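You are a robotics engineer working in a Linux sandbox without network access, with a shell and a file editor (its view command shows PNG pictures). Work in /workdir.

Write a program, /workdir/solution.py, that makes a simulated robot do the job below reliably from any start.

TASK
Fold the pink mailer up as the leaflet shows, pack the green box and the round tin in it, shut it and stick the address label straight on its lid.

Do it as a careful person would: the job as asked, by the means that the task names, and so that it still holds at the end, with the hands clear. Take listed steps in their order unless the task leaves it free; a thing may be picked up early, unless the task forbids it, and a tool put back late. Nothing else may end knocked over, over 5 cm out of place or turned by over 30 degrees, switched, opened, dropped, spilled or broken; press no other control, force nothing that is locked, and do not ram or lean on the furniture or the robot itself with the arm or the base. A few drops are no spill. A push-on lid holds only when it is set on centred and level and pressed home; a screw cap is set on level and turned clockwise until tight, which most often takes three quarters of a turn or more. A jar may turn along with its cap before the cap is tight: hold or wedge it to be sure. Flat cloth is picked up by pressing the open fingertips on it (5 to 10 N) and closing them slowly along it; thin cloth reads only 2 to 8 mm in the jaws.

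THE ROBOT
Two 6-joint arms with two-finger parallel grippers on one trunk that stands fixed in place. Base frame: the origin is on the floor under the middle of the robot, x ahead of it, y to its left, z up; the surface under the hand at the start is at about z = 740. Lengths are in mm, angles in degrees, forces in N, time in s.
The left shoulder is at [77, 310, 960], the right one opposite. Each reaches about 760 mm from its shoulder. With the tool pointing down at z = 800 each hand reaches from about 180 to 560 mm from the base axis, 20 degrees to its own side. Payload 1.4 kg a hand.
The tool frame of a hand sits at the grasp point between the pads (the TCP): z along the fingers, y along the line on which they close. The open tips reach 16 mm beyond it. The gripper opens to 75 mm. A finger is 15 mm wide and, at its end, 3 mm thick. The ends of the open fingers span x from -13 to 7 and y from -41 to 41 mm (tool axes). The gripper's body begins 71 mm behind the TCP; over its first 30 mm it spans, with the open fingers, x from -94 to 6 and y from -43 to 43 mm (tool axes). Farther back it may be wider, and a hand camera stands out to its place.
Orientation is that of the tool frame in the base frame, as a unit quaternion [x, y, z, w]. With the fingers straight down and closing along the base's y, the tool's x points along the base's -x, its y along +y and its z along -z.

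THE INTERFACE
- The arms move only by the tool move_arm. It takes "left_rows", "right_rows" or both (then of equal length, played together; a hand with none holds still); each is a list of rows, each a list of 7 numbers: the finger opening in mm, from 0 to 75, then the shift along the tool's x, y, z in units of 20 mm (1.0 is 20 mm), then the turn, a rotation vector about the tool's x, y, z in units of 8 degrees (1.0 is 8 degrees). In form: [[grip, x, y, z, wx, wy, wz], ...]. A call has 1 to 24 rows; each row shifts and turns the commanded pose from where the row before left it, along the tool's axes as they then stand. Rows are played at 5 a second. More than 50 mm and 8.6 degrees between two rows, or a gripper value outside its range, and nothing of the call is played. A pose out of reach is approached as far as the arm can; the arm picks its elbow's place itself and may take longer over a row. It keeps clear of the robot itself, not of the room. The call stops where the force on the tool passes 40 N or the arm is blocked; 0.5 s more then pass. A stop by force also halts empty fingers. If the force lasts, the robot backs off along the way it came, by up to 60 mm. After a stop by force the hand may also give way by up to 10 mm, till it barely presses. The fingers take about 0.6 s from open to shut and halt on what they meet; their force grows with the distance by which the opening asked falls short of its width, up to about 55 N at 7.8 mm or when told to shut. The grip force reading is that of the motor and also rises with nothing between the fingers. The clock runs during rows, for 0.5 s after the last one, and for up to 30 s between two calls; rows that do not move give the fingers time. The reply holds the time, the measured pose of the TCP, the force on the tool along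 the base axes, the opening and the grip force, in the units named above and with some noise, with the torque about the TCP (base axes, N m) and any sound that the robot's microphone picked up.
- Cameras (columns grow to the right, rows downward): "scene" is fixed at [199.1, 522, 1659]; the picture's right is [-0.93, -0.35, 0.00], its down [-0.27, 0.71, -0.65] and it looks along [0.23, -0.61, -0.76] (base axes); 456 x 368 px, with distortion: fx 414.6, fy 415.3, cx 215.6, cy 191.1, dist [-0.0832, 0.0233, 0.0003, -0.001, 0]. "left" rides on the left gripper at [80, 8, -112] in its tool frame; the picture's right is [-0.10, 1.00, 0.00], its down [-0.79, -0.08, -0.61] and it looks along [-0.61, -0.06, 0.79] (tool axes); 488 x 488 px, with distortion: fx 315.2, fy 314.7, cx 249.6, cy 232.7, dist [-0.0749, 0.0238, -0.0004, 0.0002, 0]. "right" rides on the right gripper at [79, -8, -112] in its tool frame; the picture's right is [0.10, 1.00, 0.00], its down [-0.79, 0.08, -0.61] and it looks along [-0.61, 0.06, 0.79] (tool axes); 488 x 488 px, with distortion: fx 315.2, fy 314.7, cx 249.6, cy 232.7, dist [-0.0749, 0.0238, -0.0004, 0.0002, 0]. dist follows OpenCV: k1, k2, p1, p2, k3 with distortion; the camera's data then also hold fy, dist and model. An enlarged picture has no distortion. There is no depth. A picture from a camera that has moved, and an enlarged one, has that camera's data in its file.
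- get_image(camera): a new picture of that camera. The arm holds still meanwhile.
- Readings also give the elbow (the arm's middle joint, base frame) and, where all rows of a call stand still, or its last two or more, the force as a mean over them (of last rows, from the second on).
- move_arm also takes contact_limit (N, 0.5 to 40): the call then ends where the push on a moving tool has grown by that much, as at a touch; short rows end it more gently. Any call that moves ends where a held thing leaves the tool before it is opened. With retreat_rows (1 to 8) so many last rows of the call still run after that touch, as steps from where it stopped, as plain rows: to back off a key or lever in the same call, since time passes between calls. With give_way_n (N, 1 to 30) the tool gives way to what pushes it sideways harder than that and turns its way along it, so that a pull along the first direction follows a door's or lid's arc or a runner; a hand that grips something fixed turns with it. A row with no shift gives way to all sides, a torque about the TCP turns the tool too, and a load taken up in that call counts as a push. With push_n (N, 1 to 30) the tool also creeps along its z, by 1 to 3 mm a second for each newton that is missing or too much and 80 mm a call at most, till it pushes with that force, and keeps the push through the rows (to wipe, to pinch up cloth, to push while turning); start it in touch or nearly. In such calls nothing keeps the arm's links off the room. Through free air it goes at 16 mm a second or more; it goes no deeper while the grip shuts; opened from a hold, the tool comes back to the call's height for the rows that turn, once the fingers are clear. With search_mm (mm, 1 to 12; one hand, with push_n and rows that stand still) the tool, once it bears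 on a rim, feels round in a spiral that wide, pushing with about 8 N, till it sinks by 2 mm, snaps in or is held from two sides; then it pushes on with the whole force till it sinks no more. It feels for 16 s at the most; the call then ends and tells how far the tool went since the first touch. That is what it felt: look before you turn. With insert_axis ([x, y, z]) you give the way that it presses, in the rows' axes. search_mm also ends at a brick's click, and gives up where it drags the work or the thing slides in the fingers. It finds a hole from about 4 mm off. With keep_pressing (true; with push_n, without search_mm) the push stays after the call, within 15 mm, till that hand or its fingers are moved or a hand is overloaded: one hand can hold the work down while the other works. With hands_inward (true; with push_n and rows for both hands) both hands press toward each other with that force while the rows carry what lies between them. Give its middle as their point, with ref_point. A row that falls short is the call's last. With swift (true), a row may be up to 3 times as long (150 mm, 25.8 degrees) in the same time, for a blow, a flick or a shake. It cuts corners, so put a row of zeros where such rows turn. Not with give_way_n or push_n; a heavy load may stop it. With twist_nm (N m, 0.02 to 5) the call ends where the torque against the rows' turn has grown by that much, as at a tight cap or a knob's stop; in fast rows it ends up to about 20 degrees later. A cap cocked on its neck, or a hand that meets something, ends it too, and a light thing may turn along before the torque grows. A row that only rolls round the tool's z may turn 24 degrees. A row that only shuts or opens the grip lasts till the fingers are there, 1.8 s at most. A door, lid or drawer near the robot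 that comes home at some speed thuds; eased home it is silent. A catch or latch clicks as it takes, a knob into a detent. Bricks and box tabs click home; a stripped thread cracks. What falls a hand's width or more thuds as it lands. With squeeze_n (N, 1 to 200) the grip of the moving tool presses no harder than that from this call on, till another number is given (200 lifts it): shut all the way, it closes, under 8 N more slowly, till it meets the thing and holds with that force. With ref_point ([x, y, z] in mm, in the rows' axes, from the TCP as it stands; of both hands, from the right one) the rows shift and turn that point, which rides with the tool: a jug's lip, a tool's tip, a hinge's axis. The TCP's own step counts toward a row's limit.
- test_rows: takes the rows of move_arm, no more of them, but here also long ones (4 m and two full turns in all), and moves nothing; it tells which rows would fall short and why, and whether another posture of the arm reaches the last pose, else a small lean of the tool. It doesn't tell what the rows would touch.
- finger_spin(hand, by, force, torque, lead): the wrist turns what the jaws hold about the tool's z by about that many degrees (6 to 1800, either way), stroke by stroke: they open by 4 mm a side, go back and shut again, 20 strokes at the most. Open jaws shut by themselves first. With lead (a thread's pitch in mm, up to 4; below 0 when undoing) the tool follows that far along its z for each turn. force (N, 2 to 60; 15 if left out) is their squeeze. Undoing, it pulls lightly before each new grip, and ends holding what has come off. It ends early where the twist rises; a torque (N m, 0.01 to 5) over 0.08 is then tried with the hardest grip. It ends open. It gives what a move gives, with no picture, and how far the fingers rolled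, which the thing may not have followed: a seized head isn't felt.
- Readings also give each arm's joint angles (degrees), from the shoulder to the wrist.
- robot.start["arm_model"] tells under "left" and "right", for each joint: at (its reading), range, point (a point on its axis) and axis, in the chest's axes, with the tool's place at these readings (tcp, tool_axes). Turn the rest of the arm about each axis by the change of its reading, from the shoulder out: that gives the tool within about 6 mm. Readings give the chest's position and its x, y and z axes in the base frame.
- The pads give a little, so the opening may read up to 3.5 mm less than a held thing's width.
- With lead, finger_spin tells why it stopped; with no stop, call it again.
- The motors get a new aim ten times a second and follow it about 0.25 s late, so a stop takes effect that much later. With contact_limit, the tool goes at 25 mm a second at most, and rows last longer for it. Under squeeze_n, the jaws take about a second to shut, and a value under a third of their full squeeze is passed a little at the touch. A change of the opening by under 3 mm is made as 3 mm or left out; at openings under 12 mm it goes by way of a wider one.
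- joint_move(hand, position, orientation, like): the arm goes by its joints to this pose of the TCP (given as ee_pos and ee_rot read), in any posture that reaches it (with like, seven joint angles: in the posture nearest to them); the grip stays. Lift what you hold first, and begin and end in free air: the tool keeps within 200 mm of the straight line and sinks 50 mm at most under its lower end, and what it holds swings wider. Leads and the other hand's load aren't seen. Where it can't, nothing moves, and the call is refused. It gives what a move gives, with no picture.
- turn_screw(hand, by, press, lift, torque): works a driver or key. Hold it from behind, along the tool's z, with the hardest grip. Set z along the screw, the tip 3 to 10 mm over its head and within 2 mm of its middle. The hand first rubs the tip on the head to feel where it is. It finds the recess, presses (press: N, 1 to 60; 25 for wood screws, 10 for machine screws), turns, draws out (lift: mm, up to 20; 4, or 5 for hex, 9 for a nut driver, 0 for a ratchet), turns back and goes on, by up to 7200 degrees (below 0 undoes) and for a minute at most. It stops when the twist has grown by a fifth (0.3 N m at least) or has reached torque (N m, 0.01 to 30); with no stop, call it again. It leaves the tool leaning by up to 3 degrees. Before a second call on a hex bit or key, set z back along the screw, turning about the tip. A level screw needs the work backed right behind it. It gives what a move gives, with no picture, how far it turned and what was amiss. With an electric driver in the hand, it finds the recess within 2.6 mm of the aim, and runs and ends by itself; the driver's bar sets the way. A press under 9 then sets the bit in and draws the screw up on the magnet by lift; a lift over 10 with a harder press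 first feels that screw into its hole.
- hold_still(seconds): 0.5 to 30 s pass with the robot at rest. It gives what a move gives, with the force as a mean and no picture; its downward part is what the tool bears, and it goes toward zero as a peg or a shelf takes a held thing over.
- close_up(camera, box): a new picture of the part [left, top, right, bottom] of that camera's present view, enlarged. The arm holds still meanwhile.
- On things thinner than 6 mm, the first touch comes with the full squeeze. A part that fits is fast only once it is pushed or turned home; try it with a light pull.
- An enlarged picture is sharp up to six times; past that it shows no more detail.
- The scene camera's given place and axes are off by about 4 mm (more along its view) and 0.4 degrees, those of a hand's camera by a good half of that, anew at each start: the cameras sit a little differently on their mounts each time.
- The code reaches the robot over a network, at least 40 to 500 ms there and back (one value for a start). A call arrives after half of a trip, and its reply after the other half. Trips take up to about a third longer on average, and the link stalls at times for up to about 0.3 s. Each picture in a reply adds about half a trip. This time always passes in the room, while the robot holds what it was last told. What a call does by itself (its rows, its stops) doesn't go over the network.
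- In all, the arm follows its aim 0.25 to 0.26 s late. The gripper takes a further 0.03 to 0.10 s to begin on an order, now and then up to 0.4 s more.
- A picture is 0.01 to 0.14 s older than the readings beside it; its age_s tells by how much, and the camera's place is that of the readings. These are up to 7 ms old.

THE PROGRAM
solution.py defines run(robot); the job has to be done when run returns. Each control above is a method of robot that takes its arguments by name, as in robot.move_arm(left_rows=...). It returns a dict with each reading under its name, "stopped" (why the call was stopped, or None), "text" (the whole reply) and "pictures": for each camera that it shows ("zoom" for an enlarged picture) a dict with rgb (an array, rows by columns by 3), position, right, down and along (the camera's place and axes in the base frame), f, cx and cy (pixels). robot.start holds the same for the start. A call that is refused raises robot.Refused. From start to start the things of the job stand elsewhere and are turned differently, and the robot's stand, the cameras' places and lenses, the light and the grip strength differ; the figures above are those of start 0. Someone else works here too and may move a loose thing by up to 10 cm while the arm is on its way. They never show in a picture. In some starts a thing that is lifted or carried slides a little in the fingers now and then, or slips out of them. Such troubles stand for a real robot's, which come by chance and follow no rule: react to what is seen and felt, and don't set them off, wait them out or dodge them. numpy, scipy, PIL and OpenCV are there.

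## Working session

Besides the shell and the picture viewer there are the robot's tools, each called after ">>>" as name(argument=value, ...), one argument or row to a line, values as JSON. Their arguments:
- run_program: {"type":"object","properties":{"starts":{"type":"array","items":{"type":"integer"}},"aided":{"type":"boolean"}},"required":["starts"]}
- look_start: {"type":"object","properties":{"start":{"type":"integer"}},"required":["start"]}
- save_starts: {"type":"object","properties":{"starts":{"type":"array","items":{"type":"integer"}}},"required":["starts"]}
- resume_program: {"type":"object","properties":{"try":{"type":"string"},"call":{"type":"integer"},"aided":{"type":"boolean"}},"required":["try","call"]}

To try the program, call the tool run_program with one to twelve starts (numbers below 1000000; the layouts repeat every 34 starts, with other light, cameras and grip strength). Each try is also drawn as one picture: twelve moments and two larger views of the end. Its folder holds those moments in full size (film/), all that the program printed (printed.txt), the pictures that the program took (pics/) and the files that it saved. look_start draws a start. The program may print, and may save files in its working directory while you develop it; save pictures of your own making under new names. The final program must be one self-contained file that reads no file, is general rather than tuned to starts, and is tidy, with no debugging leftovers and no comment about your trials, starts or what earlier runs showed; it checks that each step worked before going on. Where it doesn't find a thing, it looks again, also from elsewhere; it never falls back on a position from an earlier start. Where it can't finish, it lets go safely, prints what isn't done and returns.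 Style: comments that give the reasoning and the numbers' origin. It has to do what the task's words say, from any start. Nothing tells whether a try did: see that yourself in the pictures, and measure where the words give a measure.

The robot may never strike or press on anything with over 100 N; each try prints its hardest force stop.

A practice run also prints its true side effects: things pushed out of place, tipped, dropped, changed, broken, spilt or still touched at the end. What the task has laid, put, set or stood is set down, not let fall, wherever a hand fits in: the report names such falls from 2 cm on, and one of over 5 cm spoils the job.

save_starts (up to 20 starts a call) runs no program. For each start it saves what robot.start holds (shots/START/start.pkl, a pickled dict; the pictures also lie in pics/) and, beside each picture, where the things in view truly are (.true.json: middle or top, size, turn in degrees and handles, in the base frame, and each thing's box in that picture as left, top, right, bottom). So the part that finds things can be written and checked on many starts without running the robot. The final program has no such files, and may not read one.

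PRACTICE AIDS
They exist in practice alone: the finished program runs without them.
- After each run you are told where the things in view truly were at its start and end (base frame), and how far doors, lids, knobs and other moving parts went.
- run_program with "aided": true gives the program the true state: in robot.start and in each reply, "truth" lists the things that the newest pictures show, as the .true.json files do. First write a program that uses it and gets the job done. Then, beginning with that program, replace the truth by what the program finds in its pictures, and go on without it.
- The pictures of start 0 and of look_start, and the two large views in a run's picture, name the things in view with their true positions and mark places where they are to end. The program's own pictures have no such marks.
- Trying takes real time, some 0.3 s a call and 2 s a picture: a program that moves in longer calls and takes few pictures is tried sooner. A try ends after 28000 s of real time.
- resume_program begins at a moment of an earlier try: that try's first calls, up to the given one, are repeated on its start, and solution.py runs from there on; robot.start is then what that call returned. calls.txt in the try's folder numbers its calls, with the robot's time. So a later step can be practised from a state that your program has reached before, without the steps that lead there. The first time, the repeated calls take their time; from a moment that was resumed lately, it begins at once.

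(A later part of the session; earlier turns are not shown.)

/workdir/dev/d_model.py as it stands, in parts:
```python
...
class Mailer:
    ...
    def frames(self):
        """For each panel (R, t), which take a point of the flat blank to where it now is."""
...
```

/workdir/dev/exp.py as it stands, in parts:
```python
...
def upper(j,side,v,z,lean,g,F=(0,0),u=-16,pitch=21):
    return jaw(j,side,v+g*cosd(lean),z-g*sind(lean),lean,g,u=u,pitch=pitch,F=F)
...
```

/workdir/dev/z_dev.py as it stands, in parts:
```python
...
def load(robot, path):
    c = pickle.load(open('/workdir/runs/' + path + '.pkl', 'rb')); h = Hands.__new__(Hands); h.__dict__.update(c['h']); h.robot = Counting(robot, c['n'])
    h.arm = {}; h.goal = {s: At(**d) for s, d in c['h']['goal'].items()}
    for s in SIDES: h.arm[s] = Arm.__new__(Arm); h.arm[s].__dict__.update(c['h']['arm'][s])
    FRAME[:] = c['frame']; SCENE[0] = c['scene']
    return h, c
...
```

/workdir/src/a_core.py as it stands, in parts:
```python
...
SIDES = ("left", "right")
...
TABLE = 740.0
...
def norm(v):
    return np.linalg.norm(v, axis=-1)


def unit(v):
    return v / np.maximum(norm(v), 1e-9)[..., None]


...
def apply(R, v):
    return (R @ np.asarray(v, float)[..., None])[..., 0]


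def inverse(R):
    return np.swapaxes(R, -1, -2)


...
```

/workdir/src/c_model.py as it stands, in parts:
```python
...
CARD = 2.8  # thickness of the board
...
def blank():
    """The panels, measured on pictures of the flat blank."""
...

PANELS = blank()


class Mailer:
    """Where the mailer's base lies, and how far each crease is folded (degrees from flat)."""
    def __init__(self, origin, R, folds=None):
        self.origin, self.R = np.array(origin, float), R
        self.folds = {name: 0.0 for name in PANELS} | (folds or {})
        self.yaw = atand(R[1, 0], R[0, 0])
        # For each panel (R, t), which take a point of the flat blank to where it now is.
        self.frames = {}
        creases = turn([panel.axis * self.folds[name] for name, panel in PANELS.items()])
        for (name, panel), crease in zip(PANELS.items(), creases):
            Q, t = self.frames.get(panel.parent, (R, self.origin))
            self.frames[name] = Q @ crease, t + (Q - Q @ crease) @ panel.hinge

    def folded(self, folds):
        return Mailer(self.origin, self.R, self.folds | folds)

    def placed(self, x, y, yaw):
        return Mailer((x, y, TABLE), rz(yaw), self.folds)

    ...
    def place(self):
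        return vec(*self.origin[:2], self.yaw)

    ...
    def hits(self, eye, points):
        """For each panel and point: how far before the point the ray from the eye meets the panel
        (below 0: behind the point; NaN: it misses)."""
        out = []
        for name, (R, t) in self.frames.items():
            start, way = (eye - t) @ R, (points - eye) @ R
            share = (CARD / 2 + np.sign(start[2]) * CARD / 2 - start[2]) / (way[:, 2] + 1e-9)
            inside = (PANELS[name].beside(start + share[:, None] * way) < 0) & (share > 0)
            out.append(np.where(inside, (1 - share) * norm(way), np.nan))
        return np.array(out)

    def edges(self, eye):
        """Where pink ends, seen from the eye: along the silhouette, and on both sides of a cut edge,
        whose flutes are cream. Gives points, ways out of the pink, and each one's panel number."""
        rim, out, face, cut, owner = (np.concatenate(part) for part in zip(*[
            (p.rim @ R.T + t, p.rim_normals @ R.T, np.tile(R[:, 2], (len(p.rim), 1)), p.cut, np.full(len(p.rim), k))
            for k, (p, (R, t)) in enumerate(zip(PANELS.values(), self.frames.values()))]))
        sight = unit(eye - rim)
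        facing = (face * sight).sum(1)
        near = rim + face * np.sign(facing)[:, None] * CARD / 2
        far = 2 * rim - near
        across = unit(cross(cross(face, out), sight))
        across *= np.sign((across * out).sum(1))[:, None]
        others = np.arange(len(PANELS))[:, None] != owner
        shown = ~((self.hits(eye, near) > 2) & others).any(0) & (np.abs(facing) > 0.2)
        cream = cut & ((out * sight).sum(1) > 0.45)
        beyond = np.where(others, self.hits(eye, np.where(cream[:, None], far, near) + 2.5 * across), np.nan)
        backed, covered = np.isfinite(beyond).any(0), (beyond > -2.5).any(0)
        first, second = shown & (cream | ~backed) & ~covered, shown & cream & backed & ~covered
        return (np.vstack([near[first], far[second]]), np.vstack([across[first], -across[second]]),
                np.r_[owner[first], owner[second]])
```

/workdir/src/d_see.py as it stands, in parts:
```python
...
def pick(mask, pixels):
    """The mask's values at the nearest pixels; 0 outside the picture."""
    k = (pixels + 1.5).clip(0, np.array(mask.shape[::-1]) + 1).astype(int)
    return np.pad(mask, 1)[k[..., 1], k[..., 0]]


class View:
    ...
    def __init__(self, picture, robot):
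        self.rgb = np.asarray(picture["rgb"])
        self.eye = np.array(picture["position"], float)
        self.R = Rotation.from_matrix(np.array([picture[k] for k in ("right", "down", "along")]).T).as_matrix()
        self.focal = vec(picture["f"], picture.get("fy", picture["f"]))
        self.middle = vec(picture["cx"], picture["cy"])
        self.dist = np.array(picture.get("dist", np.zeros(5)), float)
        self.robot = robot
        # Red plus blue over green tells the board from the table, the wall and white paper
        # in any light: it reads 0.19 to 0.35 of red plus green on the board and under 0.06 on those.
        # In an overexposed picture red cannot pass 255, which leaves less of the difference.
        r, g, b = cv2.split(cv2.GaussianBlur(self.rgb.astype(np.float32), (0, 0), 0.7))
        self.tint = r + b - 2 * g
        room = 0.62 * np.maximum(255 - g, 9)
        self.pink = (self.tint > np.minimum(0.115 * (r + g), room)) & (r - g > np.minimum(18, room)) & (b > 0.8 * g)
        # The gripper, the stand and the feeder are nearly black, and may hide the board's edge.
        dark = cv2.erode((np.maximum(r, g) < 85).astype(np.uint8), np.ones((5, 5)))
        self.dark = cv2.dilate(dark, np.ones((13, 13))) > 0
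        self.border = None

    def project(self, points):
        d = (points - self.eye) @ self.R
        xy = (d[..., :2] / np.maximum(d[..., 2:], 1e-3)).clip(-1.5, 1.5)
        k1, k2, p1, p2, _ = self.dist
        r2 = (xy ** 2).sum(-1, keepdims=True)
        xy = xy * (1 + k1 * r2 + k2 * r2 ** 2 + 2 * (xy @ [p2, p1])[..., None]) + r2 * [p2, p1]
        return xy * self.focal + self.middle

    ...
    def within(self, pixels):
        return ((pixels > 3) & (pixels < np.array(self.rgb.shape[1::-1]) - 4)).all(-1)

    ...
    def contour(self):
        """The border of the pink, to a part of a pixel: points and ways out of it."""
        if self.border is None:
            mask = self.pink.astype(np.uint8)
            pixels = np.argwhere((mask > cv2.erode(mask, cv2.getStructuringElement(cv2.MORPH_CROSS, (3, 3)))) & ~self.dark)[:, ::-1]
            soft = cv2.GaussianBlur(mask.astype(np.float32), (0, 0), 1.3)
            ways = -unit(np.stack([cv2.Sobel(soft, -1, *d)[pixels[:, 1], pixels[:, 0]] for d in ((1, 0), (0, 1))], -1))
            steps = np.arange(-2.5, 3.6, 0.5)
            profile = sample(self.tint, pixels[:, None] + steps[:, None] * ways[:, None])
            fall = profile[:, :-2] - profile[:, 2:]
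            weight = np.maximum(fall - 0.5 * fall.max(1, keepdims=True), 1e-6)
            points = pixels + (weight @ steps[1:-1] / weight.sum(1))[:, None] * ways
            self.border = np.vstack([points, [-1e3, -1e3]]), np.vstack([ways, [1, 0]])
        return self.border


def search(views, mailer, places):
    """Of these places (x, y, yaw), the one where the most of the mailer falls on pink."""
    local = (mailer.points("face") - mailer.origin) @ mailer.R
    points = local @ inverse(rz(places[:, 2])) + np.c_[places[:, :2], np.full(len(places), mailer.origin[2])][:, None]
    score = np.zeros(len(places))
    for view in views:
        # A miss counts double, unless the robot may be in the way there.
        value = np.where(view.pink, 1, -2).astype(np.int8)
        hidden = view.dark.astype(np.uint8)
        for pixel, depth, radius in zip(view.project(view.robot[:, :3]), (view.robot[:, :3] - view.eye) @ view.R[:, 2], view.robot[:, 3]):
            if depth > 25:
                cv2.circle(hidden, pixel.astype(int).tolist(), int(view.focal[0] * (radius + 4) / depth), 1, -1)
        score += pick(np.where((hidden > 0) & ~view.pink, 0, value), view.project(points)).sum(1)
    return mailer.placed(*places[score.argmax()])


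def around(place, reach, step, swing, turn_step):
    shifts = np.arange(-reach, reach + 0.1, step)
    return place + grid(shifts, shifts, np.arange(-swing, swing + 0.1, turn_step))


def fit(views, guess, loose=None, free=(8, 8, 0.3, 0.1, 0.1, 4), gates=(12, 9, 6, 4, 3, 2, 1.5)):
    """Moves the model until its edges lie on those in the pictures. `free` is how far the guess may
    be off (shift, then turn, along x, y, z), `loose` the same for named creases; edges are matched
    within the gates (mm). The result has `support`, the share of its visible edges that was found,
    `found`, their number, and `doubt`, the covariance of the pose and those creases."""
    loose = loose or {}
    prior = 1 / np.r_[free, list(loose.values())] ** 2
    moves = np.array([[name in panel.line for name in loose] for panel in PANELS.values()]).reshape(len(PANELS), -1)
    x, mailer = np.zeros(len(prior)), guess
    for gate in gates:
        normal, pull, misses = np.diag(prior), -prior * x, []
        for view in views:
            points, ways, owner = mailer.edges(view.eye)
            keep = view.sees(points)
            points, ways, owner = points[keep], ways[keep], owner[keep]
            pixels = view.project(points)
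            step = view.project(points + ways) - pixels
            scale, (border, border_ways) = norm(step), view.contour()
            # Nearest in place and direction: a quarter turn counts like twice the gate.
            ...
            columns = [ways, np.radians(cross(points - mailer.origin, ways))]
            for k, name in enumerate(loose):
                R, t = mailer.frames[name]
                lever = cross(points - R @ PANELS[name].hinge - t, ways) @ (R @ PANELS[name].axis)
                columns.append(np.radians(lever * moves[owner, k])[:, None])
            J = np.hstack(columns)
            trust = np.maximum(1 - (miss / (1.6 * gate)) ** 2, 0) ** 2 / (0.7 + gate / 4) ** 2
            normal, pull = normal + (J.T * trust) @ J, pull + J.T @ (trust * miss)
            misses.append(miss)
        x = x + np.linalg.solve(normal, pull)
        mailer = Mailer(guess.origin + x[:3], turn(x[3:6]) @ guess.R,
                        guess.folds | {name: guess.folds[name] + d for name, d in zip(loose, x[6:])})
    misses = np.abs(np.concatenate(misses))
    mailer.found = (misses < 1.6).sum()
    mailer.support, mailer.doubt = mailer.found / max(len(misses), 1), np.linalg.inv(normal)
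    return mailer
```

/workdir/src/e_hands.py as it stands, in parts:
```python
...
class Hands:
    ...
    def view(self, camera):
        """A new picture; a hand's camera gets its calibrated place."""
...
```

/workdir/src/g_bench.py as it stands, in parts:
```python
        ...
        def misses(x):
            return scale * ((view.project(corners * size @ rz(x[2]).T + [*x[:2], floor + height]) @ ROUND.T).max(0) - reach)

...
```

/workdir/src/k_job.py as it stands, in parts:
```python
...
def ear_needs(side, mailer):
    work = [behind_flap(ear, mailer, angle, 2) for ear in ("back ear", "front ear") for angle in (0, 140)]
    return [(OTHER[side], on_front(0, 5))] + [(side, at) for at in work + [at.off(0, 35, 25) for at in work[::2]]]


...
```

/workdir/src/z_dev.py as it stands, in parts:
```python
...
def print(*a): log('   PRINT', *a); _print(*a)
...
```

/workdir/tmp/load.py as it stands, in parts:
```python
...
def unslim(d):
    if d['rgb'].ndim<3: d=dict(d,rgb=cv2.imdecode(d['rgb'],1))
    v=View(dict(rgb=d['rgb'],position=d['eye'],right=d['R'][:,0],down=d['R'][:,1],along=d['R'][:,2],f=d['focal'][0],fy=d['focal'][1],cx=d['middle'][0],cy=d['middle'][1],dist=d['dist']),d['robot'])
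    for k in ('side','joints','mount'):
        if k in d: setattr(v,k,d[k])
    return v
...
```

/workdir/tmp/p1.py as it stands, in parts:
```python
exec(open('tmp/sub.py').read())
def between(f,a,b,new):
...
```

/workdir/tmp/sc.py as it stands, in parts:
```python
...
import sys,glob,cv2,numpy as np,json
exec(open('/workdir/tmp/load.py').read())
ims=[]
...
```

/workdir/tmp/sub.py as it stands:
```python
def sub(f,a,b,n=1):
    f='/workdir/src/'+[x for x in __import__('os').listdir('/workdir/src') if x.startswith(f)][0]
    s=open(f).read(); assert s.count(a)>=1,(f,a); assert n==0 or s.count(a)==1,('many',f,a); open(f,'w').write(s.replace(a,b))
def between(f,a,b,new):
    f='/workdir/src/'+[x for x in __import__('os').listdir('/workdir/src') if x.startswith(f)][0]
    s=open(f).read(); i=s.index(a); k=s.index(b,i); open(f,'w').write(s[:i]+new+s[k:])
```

View /workdir/tmp/a.png

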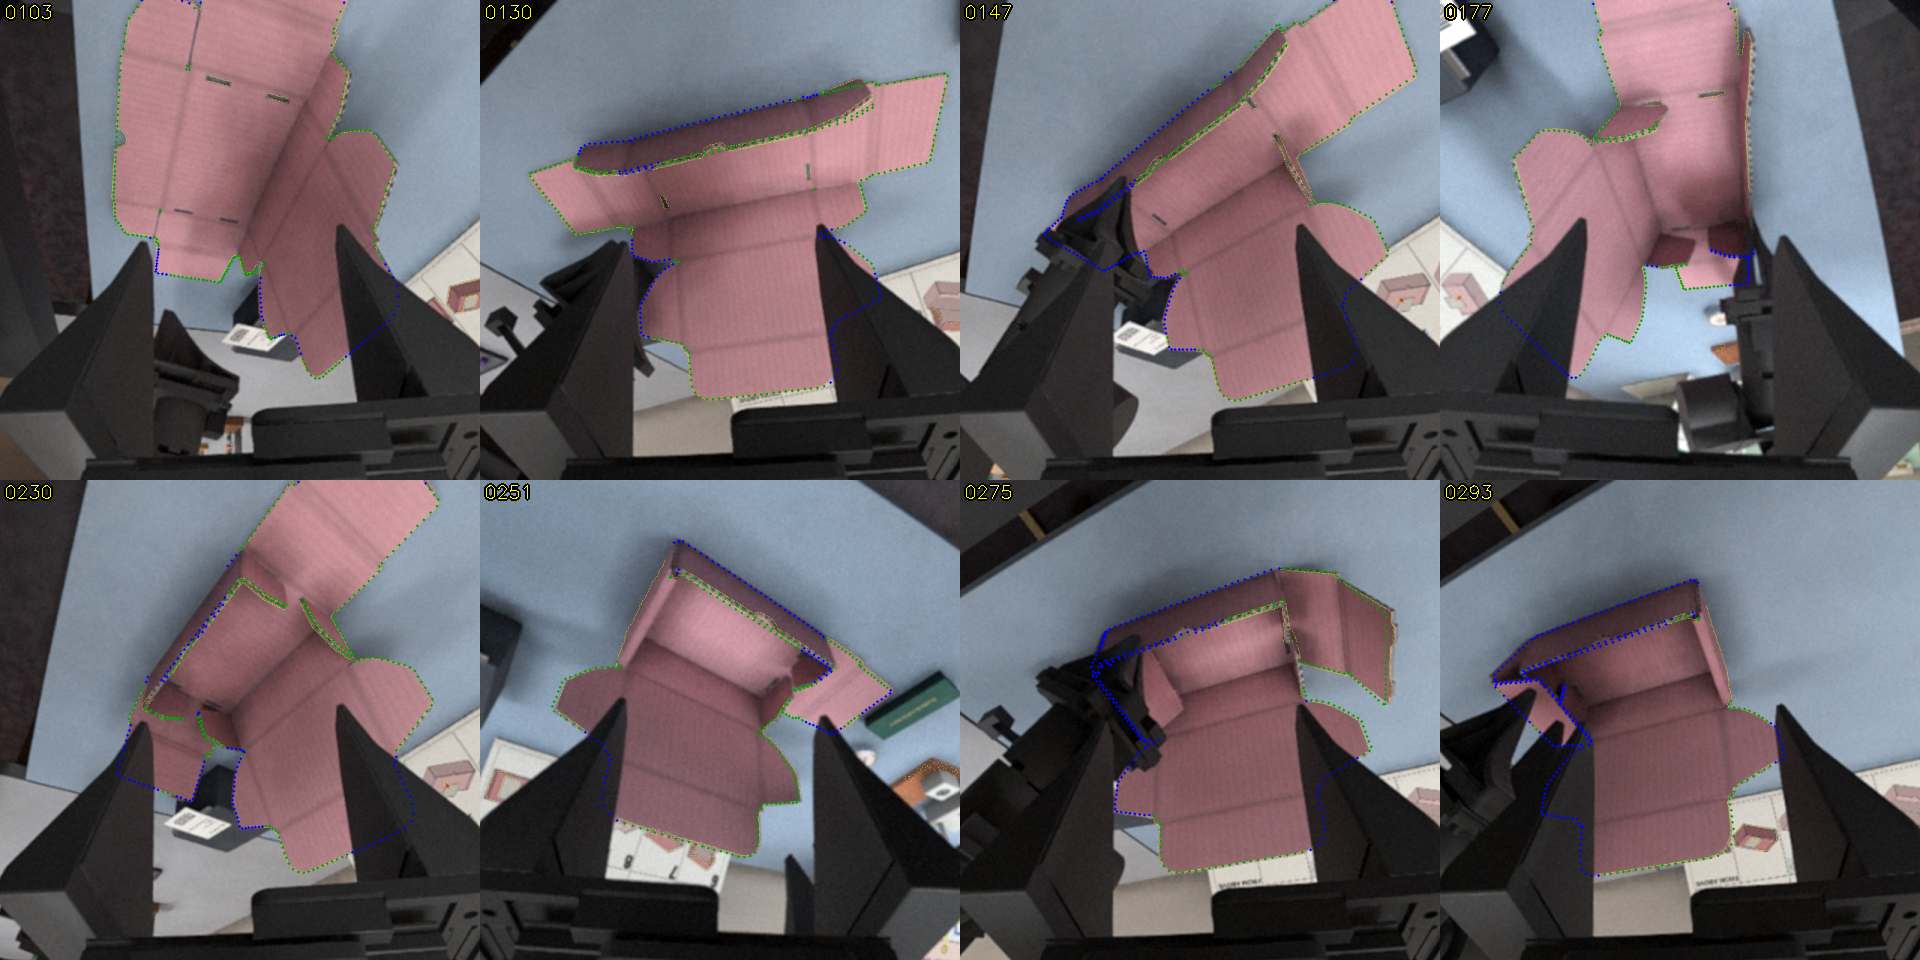

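```bash
cd /workdir; cp -r src old/src_ctx8a; cat > tmp/e.py <<'EOF'
exec(open('tmp/sub.py').read())
sub('c',"""PANELS = blank()

""","""def padded(kind):
    \"\"\"The panels' corners, normals or offsets in one array; those with fewer corners repeat some.\"\"\"
    return np.array([getattr(panel, kind)[np.arange(12).clip(0, len(panel.corners) - 1)] for panel in PANELS.values()])


PANELS = blank()
CORNERS, NORMALS, OFFSETS = (padded(kind) for kind in ("corners", "normals", "offsets"))
RIM, RIM_NORMALS, CUT = (np.concatenate([getattr(panel, kind) for panel in PANELS.values()]) for kind in ("rim", "rim_normals", "cut"))
OWNER = np.repeat(np.arange(len(PANELS)), [len(panel.rim) for panel in PANELS.values()])

""")
sub('c',"""            self.frames[name] = Q @ crease, t + (Q - Q @ crease) @ panel.hinge
""","""            self.frames[name] = Q @ crease, t + (Q - Q @ crease) @ panel.hinge
        self.turns, self.shifts = (np.array(part) for part in zip(*self.frames.values()))
""")
between('c',"        out = []\n        for name, (R, t) in self.frames.items():\n            start, way","    def edges(","""        start, way = (eye - self.shifts)[:, None] @ self.turns, (points - eye) @ self.turns
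        share = (CARD / 2 + np.sign(start[..., 2]) * CARD / 2 - start[..., 2]) / (way[..., 2] + 1e-9)
        inside = (NORMALS @ inverse(start + share[..., None] * way) < OFFSETS[..., None]).all(1) & (share > 0)
        return np.where(inside, (1 - share) * norm(points - eye), np.nan)

""")
between('c',"        rim, out, face, cut, owner = (","        sight = unit","""        R = self.turns[OWNER]
        rim, out, face = apply(R, RIM) + self.shifts[OWNER], apply(R, RIM_NORMALS), R[..., 2]
""")
sub('c',"[:, None] != owner","[:, None] != OWNER")
sub('c',"& (np.abs(facing) > 0.2)","& (np.abs(facing) > np.where(CUT, 0.2, 0.02))")
sub('c',"cream = cut &","cream = CUT &")
sub('c',"""        return (np.vstack([near[first], far[second]]), np.vstack([across[first], -across[second]]),
                np.r_[owner[first], owner[second]])""","""        return np.vstack([near[first], far[second]]), np.vstack([across[first], -across[second]]), np.r_[OWNER[first], OWNER[second]]""")
sub('d',"dark = cv2.erode((np.maximum(r, g) < 85).astype(np.uint8), np.ones((5, 5)))","dark = cv2.erode(((np.maximum(r, g) < 85) & ~self.pink).astype(np.uint8), np.ones((5, 5)))")
sub('d',"""        self.border = None

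""","""        # What a pixel says for the mailer being there: 1 if it is pink, 0 if the robot may be in the way.
        hidden = self.dark.astype(np.uint8)
        for pixel, depth, radius in zip(self.project(robot[:, :3]), (robot[:, :3] - self.eye) @ self.R[:, 2], robot[:, 3]):
            if depth > 25:
                cv2.circle(hidden, pixel.astype(int).tolist(), int(self.focal[0] * (radius + 4) / depth), 1, -1)
        self.votes = np.where(self.pink, 1, hidden.astype(np.int8) - 1).astype(np.int8)
        self.border = self.tree = None

""")
sub('d',"""        return self.border

""","""        return self.border

    def agreement(self, mailer):
        \"\"\"How well this state of the mailer explains the picture, counted in edge points that are found;
        30 pixels of its outline filled with pink count for as much.\"\"\"
        shape = np.zeros(self.votes.shape, np.int8)
        for corners in self.project(CORNERS @ inverse(mailer.turns) + mailer.shifts[:, None]):
            cv2.fillConvexPoly(shape, np.round(corners * 4).astype(np.int32), 1, shift=2)
        if self.tree is None:
            self.tree = cKDTree(np.hstack(self.contour()) * [1, 1, 4, 4])
        points, ways, _ = mailer.edges(self.eye)
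        pixels = self.project(points)
        far = self.tree.query(np.c_[pixels, 4 * unit(self.project(points + ways) - pixels)], distance_upper_bound=9)[0]
        seen = self.within(pixels) & ~pick(self.dark, pixels) & (pick(self.votes, pixels) | (far < 3) != 0)
        return (shape * self.votes).sum() / 30 + (1.4 * np.exp(-(far[seen] / 4) ** 2) - 0.4).sum()

""")
between('d',"        # A miss counts double, unless","    return mailer.placed(*places[score","""        score += pick(np.where(view.votes < 0, -2, view.votes), view.project(points)).sum(1)  # a miss counts double
""")
sub('d',"normal, pull, misses = np.diag(prior), -prior * x, []","normal, pull, misses, owners = np.diag(prior), -prior * x, [], []")
sub('d',"            misses.append(miss)\n","            misses.append(miss)\n            owners.append(owner)\n")
between('d',"    misses = np.abs(np.concatenate(misses))","    return mailer\n","""    found, owners = np.abs(np.concatenate(misses)) < 1.6, np.concatenate(owners)
    mailer.found, mailer.support, mailer.doubt = found.sum(), found.sum() / max(len(found), 1), np.linalg.inv(normal)
    mailer.confirmed = {name for k, name in enumerate(PANELS) if found[owners == k].sum() >= max(5, 0.6 * (owners == k).sum())}
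""")
s=open('src/d_see.py').read()
s+='''

ROLLED = {"outer": 90, "top": 82, "inner": 97, "back ear": 89, "front ear": 89}
RANGES = {"back": (0, 110, 6), "lid": (-18, 100, 6), "tuck": (-10, 125, 10), "front": (0, 110, 7), "ear": (-50, 115, 10),
          "wing": (-10, 115, 10), "outer": (0, 90, 8), "top": (0, 90, 12), "inner": (0, 100, 12)}
SIDE_STATES = ((0, 0, 0), (20, 0, 0), (44, 24, 0), (44, 50, 0), (48, 52, 63), (68, 54, 70), (84, 56, 76), (90, 82, 97))


def rolled(mailer, side):
    return mailer.folds[side + " outer"] > 82 and mailer.folds[side + " top"] + mailer.folds[side + " inner"] > 165


def free_creases(mailer):
    """A rolled wall is rigid, and holds its ears."""
    fixed = [f"{side} {name}" for side in SIDES if rolled(mailer, side) for name in ROLLED]
    return [name for name in PANELS if name not in fixed + ["base"]]


def refold(views, mailer, confirmed):
    """Tries each crease whose panel was not found where expected at all angles it may have. A change
    must be worth 6 edge points, so a panel that does not show is left as it is."""
    def agreement(state):
        return sum(view.agreement(state) for view in views)

    def attempt(changes):
        nonlocal mailer, best
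        score, state = max(((agreement(state), state) for state in map(mailer.folded, changes)), key=lambda pair: pair[0])
        if score > best + 6:
            mailer, best = state, score

    best = agreement(mailer)
    for side in SIDES:
        names = [f"{side} {name}" for name in ("outer", "top", "inner")]
        if names[2] not in confirmed:
            attempt([dict(zip(names, state)) for state in SIDE_STATES])
    for name in free_creases(mailer):
        if name.replace("top", "inner") not in confirmed or name == "back" and "lid" not in confirmed:
            first, last, step = RANGES[name.split()[-1]]
            attempt([{name: angle} for angle in range(first, last + 1, step)])
            if name == "back":  # the wall alone, the lid keeping its direction
                attempt([{"back": mailer.folds["back"] + d, "lid": mailer.folds["lid"] - d} for d in range(-30, 31, 6)])
    return mailer


def recognise(views, expected, tilt):
    """The state of the mailer that explains the views best. The search starts close round the
    expected one, and widens to a hand's breadth and more while too few edges are found."""
    def refine(guess, gates):
        loose = {name: 3 if name in ("lid", "tuck") else 6 for name in free_creases(guess)}
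        return fit(views, guess, loose, (10, 10, tilt, tilt, tilt, 4), gates)

    results = []
    for places in (around(expected.place, 24, 6, 6, 3), expected.place[None], around(expected.place, 64, 8, 16, 4),
                   around(expected.place, 144, 12, 36, 6)):
        guess = search(views, expected, places)
        state = refine(guess, (9, 6, 4, 3, 2))
        for _ in range(3):
            # What was not found goes back to its expected angle, lest it stay on an edge that is not its own.
            kept = state.folded({name: guess.folds[name] for name in PANELS if not any(name in PANELS[k].line for k in state.confirmed)})
            guess = refold(views, kept, state.confirmed)
            state = refine(guess, (6, 4, 3, 2, 1.5) if guess is not kept else (2, 1.5))
            if guess is kept:
                break
        results.append((sum(view.agreement(state) for view in views), len(results), state))
        if max(results)[2].support > 0.75:
            break
    return max(results)[2]
'''
open('src/d_see.py','w').write(s)
EOF
python3 tmp/e.py; cat > tmp/tm.py <<'EOF'
exec(open('/workdir/tmp/load.py').read())
SH={'front':'F','back':'B','lid':'lid','tuck':'tuck'}
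for s in SIDES:
    for a,k in (('front ear','fe'),('back ear','be'),('outer','o'),('top','t'),('inner','i'),('wing','w')): SH[f'{s} {a}']=s[0].upper()+k
def one(f):
    r=pickle.load(open(f,'rb')); vs=[unslim(v) for v in r['views']]
    prior=Mailer((0,0,TABLE),np.eye(3),r['prior'][1]).placed(*r['prior'][0]); t0=time.process_time()
    m=recognise(vs,prior,6 if 'lid' in r['holds'].values() and prior.folds['back']<82 else 0.5); dt=time.process_time()-t0
    tp,tf=r['truth'][:2] if 'truth' in r else (m.place,{})
    return f,r,vs,prior,m,tp,tf,dt
def line(f):
    f,r,vs,prior,m,tp,tf,dt=one(f); e=m.place-tp
    bad={SH[k]:(round(m.folds[k]),round(v)) for k,v in tf.items() if abs(m.folds[k]-v)>(4 if k in('back','front','lid') else 9)}
    chg={SH[k]:(round(prior.folds[k]),round(v)) for k,v in m.folds.items() if k not in tf and k in SH and abs(prior.folds[k]-v)>12}
    return (bool(bad) or norm(e[:2])>4 or abs(e[2])>1.6 or m.support<.7, f"{f[5:8]}_{f.split('start')[1].replace('/look0',' ')[:-4]} {vs[0].side[0]} sup {m.support:.2f} n {m.found} err {np.round(e).astype(int)} mv {norm((tp-prior.place)[:2]):.0f} {bad or ''} {'chg '+str(chg) if chg else ''}".replace("'",''), dt, e, m.support)
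if __name__=='__main__':
    from multiprocessing import Pool
    fs=sorted(f for p in sys.argv[1:] for f in glob.glob(f'runs/{p}/look*.pkl'))
    out=Pool(2).map(line,fs)
    for o in out:
        if o[0]: print(o[1][:170])
    print(len(out),'looks',sum(o[0] for o in out),'bad; time mean/max',np.mean([o[2] for o in out]),np.max([o[2] for o in out]),'err rms',np.sqrt(np.median([o[3]**2 for o in out],0)),'sup',np.percentile([o[4] for o in out],[10,50,90]))
EOF
export OMP_NUM_THREADS=1 OPENBLAS_NUM_THREADS=1; time python3 tmp/tm.py '098*'
```

```text
098_207 227 l sup 0.92 n 134 err [1 1 1] mv 1 {Lfe: (0, -40)} 
098_207 245 l sup 0.94 n 152 err [0 0 0] mv 0 {Lfe: (0, -40), Rw: (9, 0)} 
098_207 259 l sup 0.94 n 173 err [ 1 -1  0] mv 1 {Lfe: (0, -40)} 
098_209 088 l sup 0.83 n 144 err [0 1 0] mv 51 {Rw: (50, 0)} chg {B: (50, 25), lid: (20, 8), Lbe: (0, -40)}
098_209 101 r sup 0.88 n 148 err [-1 -1  1] mv 0 {Rbe: (-42, 4)} chg {B: (50, 27), lid: (20, 7)}
098_213 100 l sup 0.93 n 136 err [0 0 0] mv 8 {Rw: (40, 3)} 
098_213 152 l sup 0.63 n 124 err [1 1 0] mv 1 {Lfe: (0, -20)} 
098_218 156 l sup 0.85 n 156 err [ 0 -1  0] mv 1 {Lfe: (84, 94)} 
098_218 211 r sup 0.89 n 174 err [-1  0  1] mv 1 {F: (69, 88), Rfe: (45, 88)} 
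098_218 224 r sup 0.87 n 186 err [1 0 1] mv 1 {Lfe: (-2, 94)} 
098_218 230 l sup 0.84 n 185 err [ 1 -1  0] mv 0 {F: (79, 87), Rfe: (13, 88)} 
098_218 251 r sup 0.79 n 141 err [15  1  1] mv 2 {B: (104, 90), lid: (-14, 1), Lfe: (0, 94), Rt: (85, 70)} chg {F: (86, 51)}
098_218 262 l sup 0.88 n 142 err [2 1 0] mv 4 {Lbe: (100, 86), Rt: (70, 56), Ri: (95, 76)} 
098_218 275 l sup 0.90 n 146 err [ 1 -1 -1] mv 4 {Lbe: (100, 87)} 
098_218 280 l sup 0.90 n 141 err [ 0 -1 -1] mv 0 {Lbe: (100, 87)} 
098_218 293 l sup 0.54 n 61 err [ 6 -5  5] mv 54 {F: (55, 88), Rfe: (30, 88)} 
098_218 303 l sup 0.83 n 142 err [ 1 -1  0] mv 35 {F: (80, 89), Rt: (58, 46)} chg {Rfe: (88, 20)}
69 looks 17 bad; time mean/max 0.6015508478115943 3.8543200900000016 err rms [0.56 0.7  0.3 ] sup [0.85 0.92 0.95]
real	0m23.221s
user	0m41.882s
sys	0m0.888s
```

```bash
cd /workdir && ls src && wc -l src/* && cat mk.sh && cat tmp/sub.py
```

```text
a_core.py
b_shape.py
c_model.py
d_see.py
e_hands.py
f_calibrate.py
g_bench.py
h_ways.py
i_worker.py
j_planner.py
k_job.py
z_dev.py
   213 src/a_core.py
    70 src/b_shape.py
   144 src/c_model.py
   222 src/d_see.py
   154 src/e_hands.py
    27 src/f_calibrate.py
   119 src/g_bench.py
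   170 src/h_ways.py
   169 src/i_worker.py
   103 src/j_planner.py
   604 src/k_job.py
   178 src/z_dev.py
  2173 total
#!/bin/bash
# usage: mk.sh < experiment   : solution.py = src + dev aids + experiment
cd /workdir; cat > tmp/exp.py; cat src/[a-y]_*.py src/z_dev.py tmp/exp.py > solution.py; python3 -m py_compile solution.py
def sub(f,a,b,n=1):
    f='/workdir/src/'+[x for x in __import__('os').listdir('/workdir/src') if x.startswith(f)][0]
    s=open(f).read(); assert s.count(a)>=1,(f,a); assert n==0 or s.count(a)==1,('many',f,a); open(f,'w').write(s.replace(a,b))
def between(f,a,b,new):
    f='/workdir/src/'+[x for x in __import__('os').listdir('/workdir/src') if x.startswith(f)][0]
    s=open(f).read(); i=s.index(a); k=s.index(b,i); open(f,'w').write(s[:i]+new+s[k:])
```

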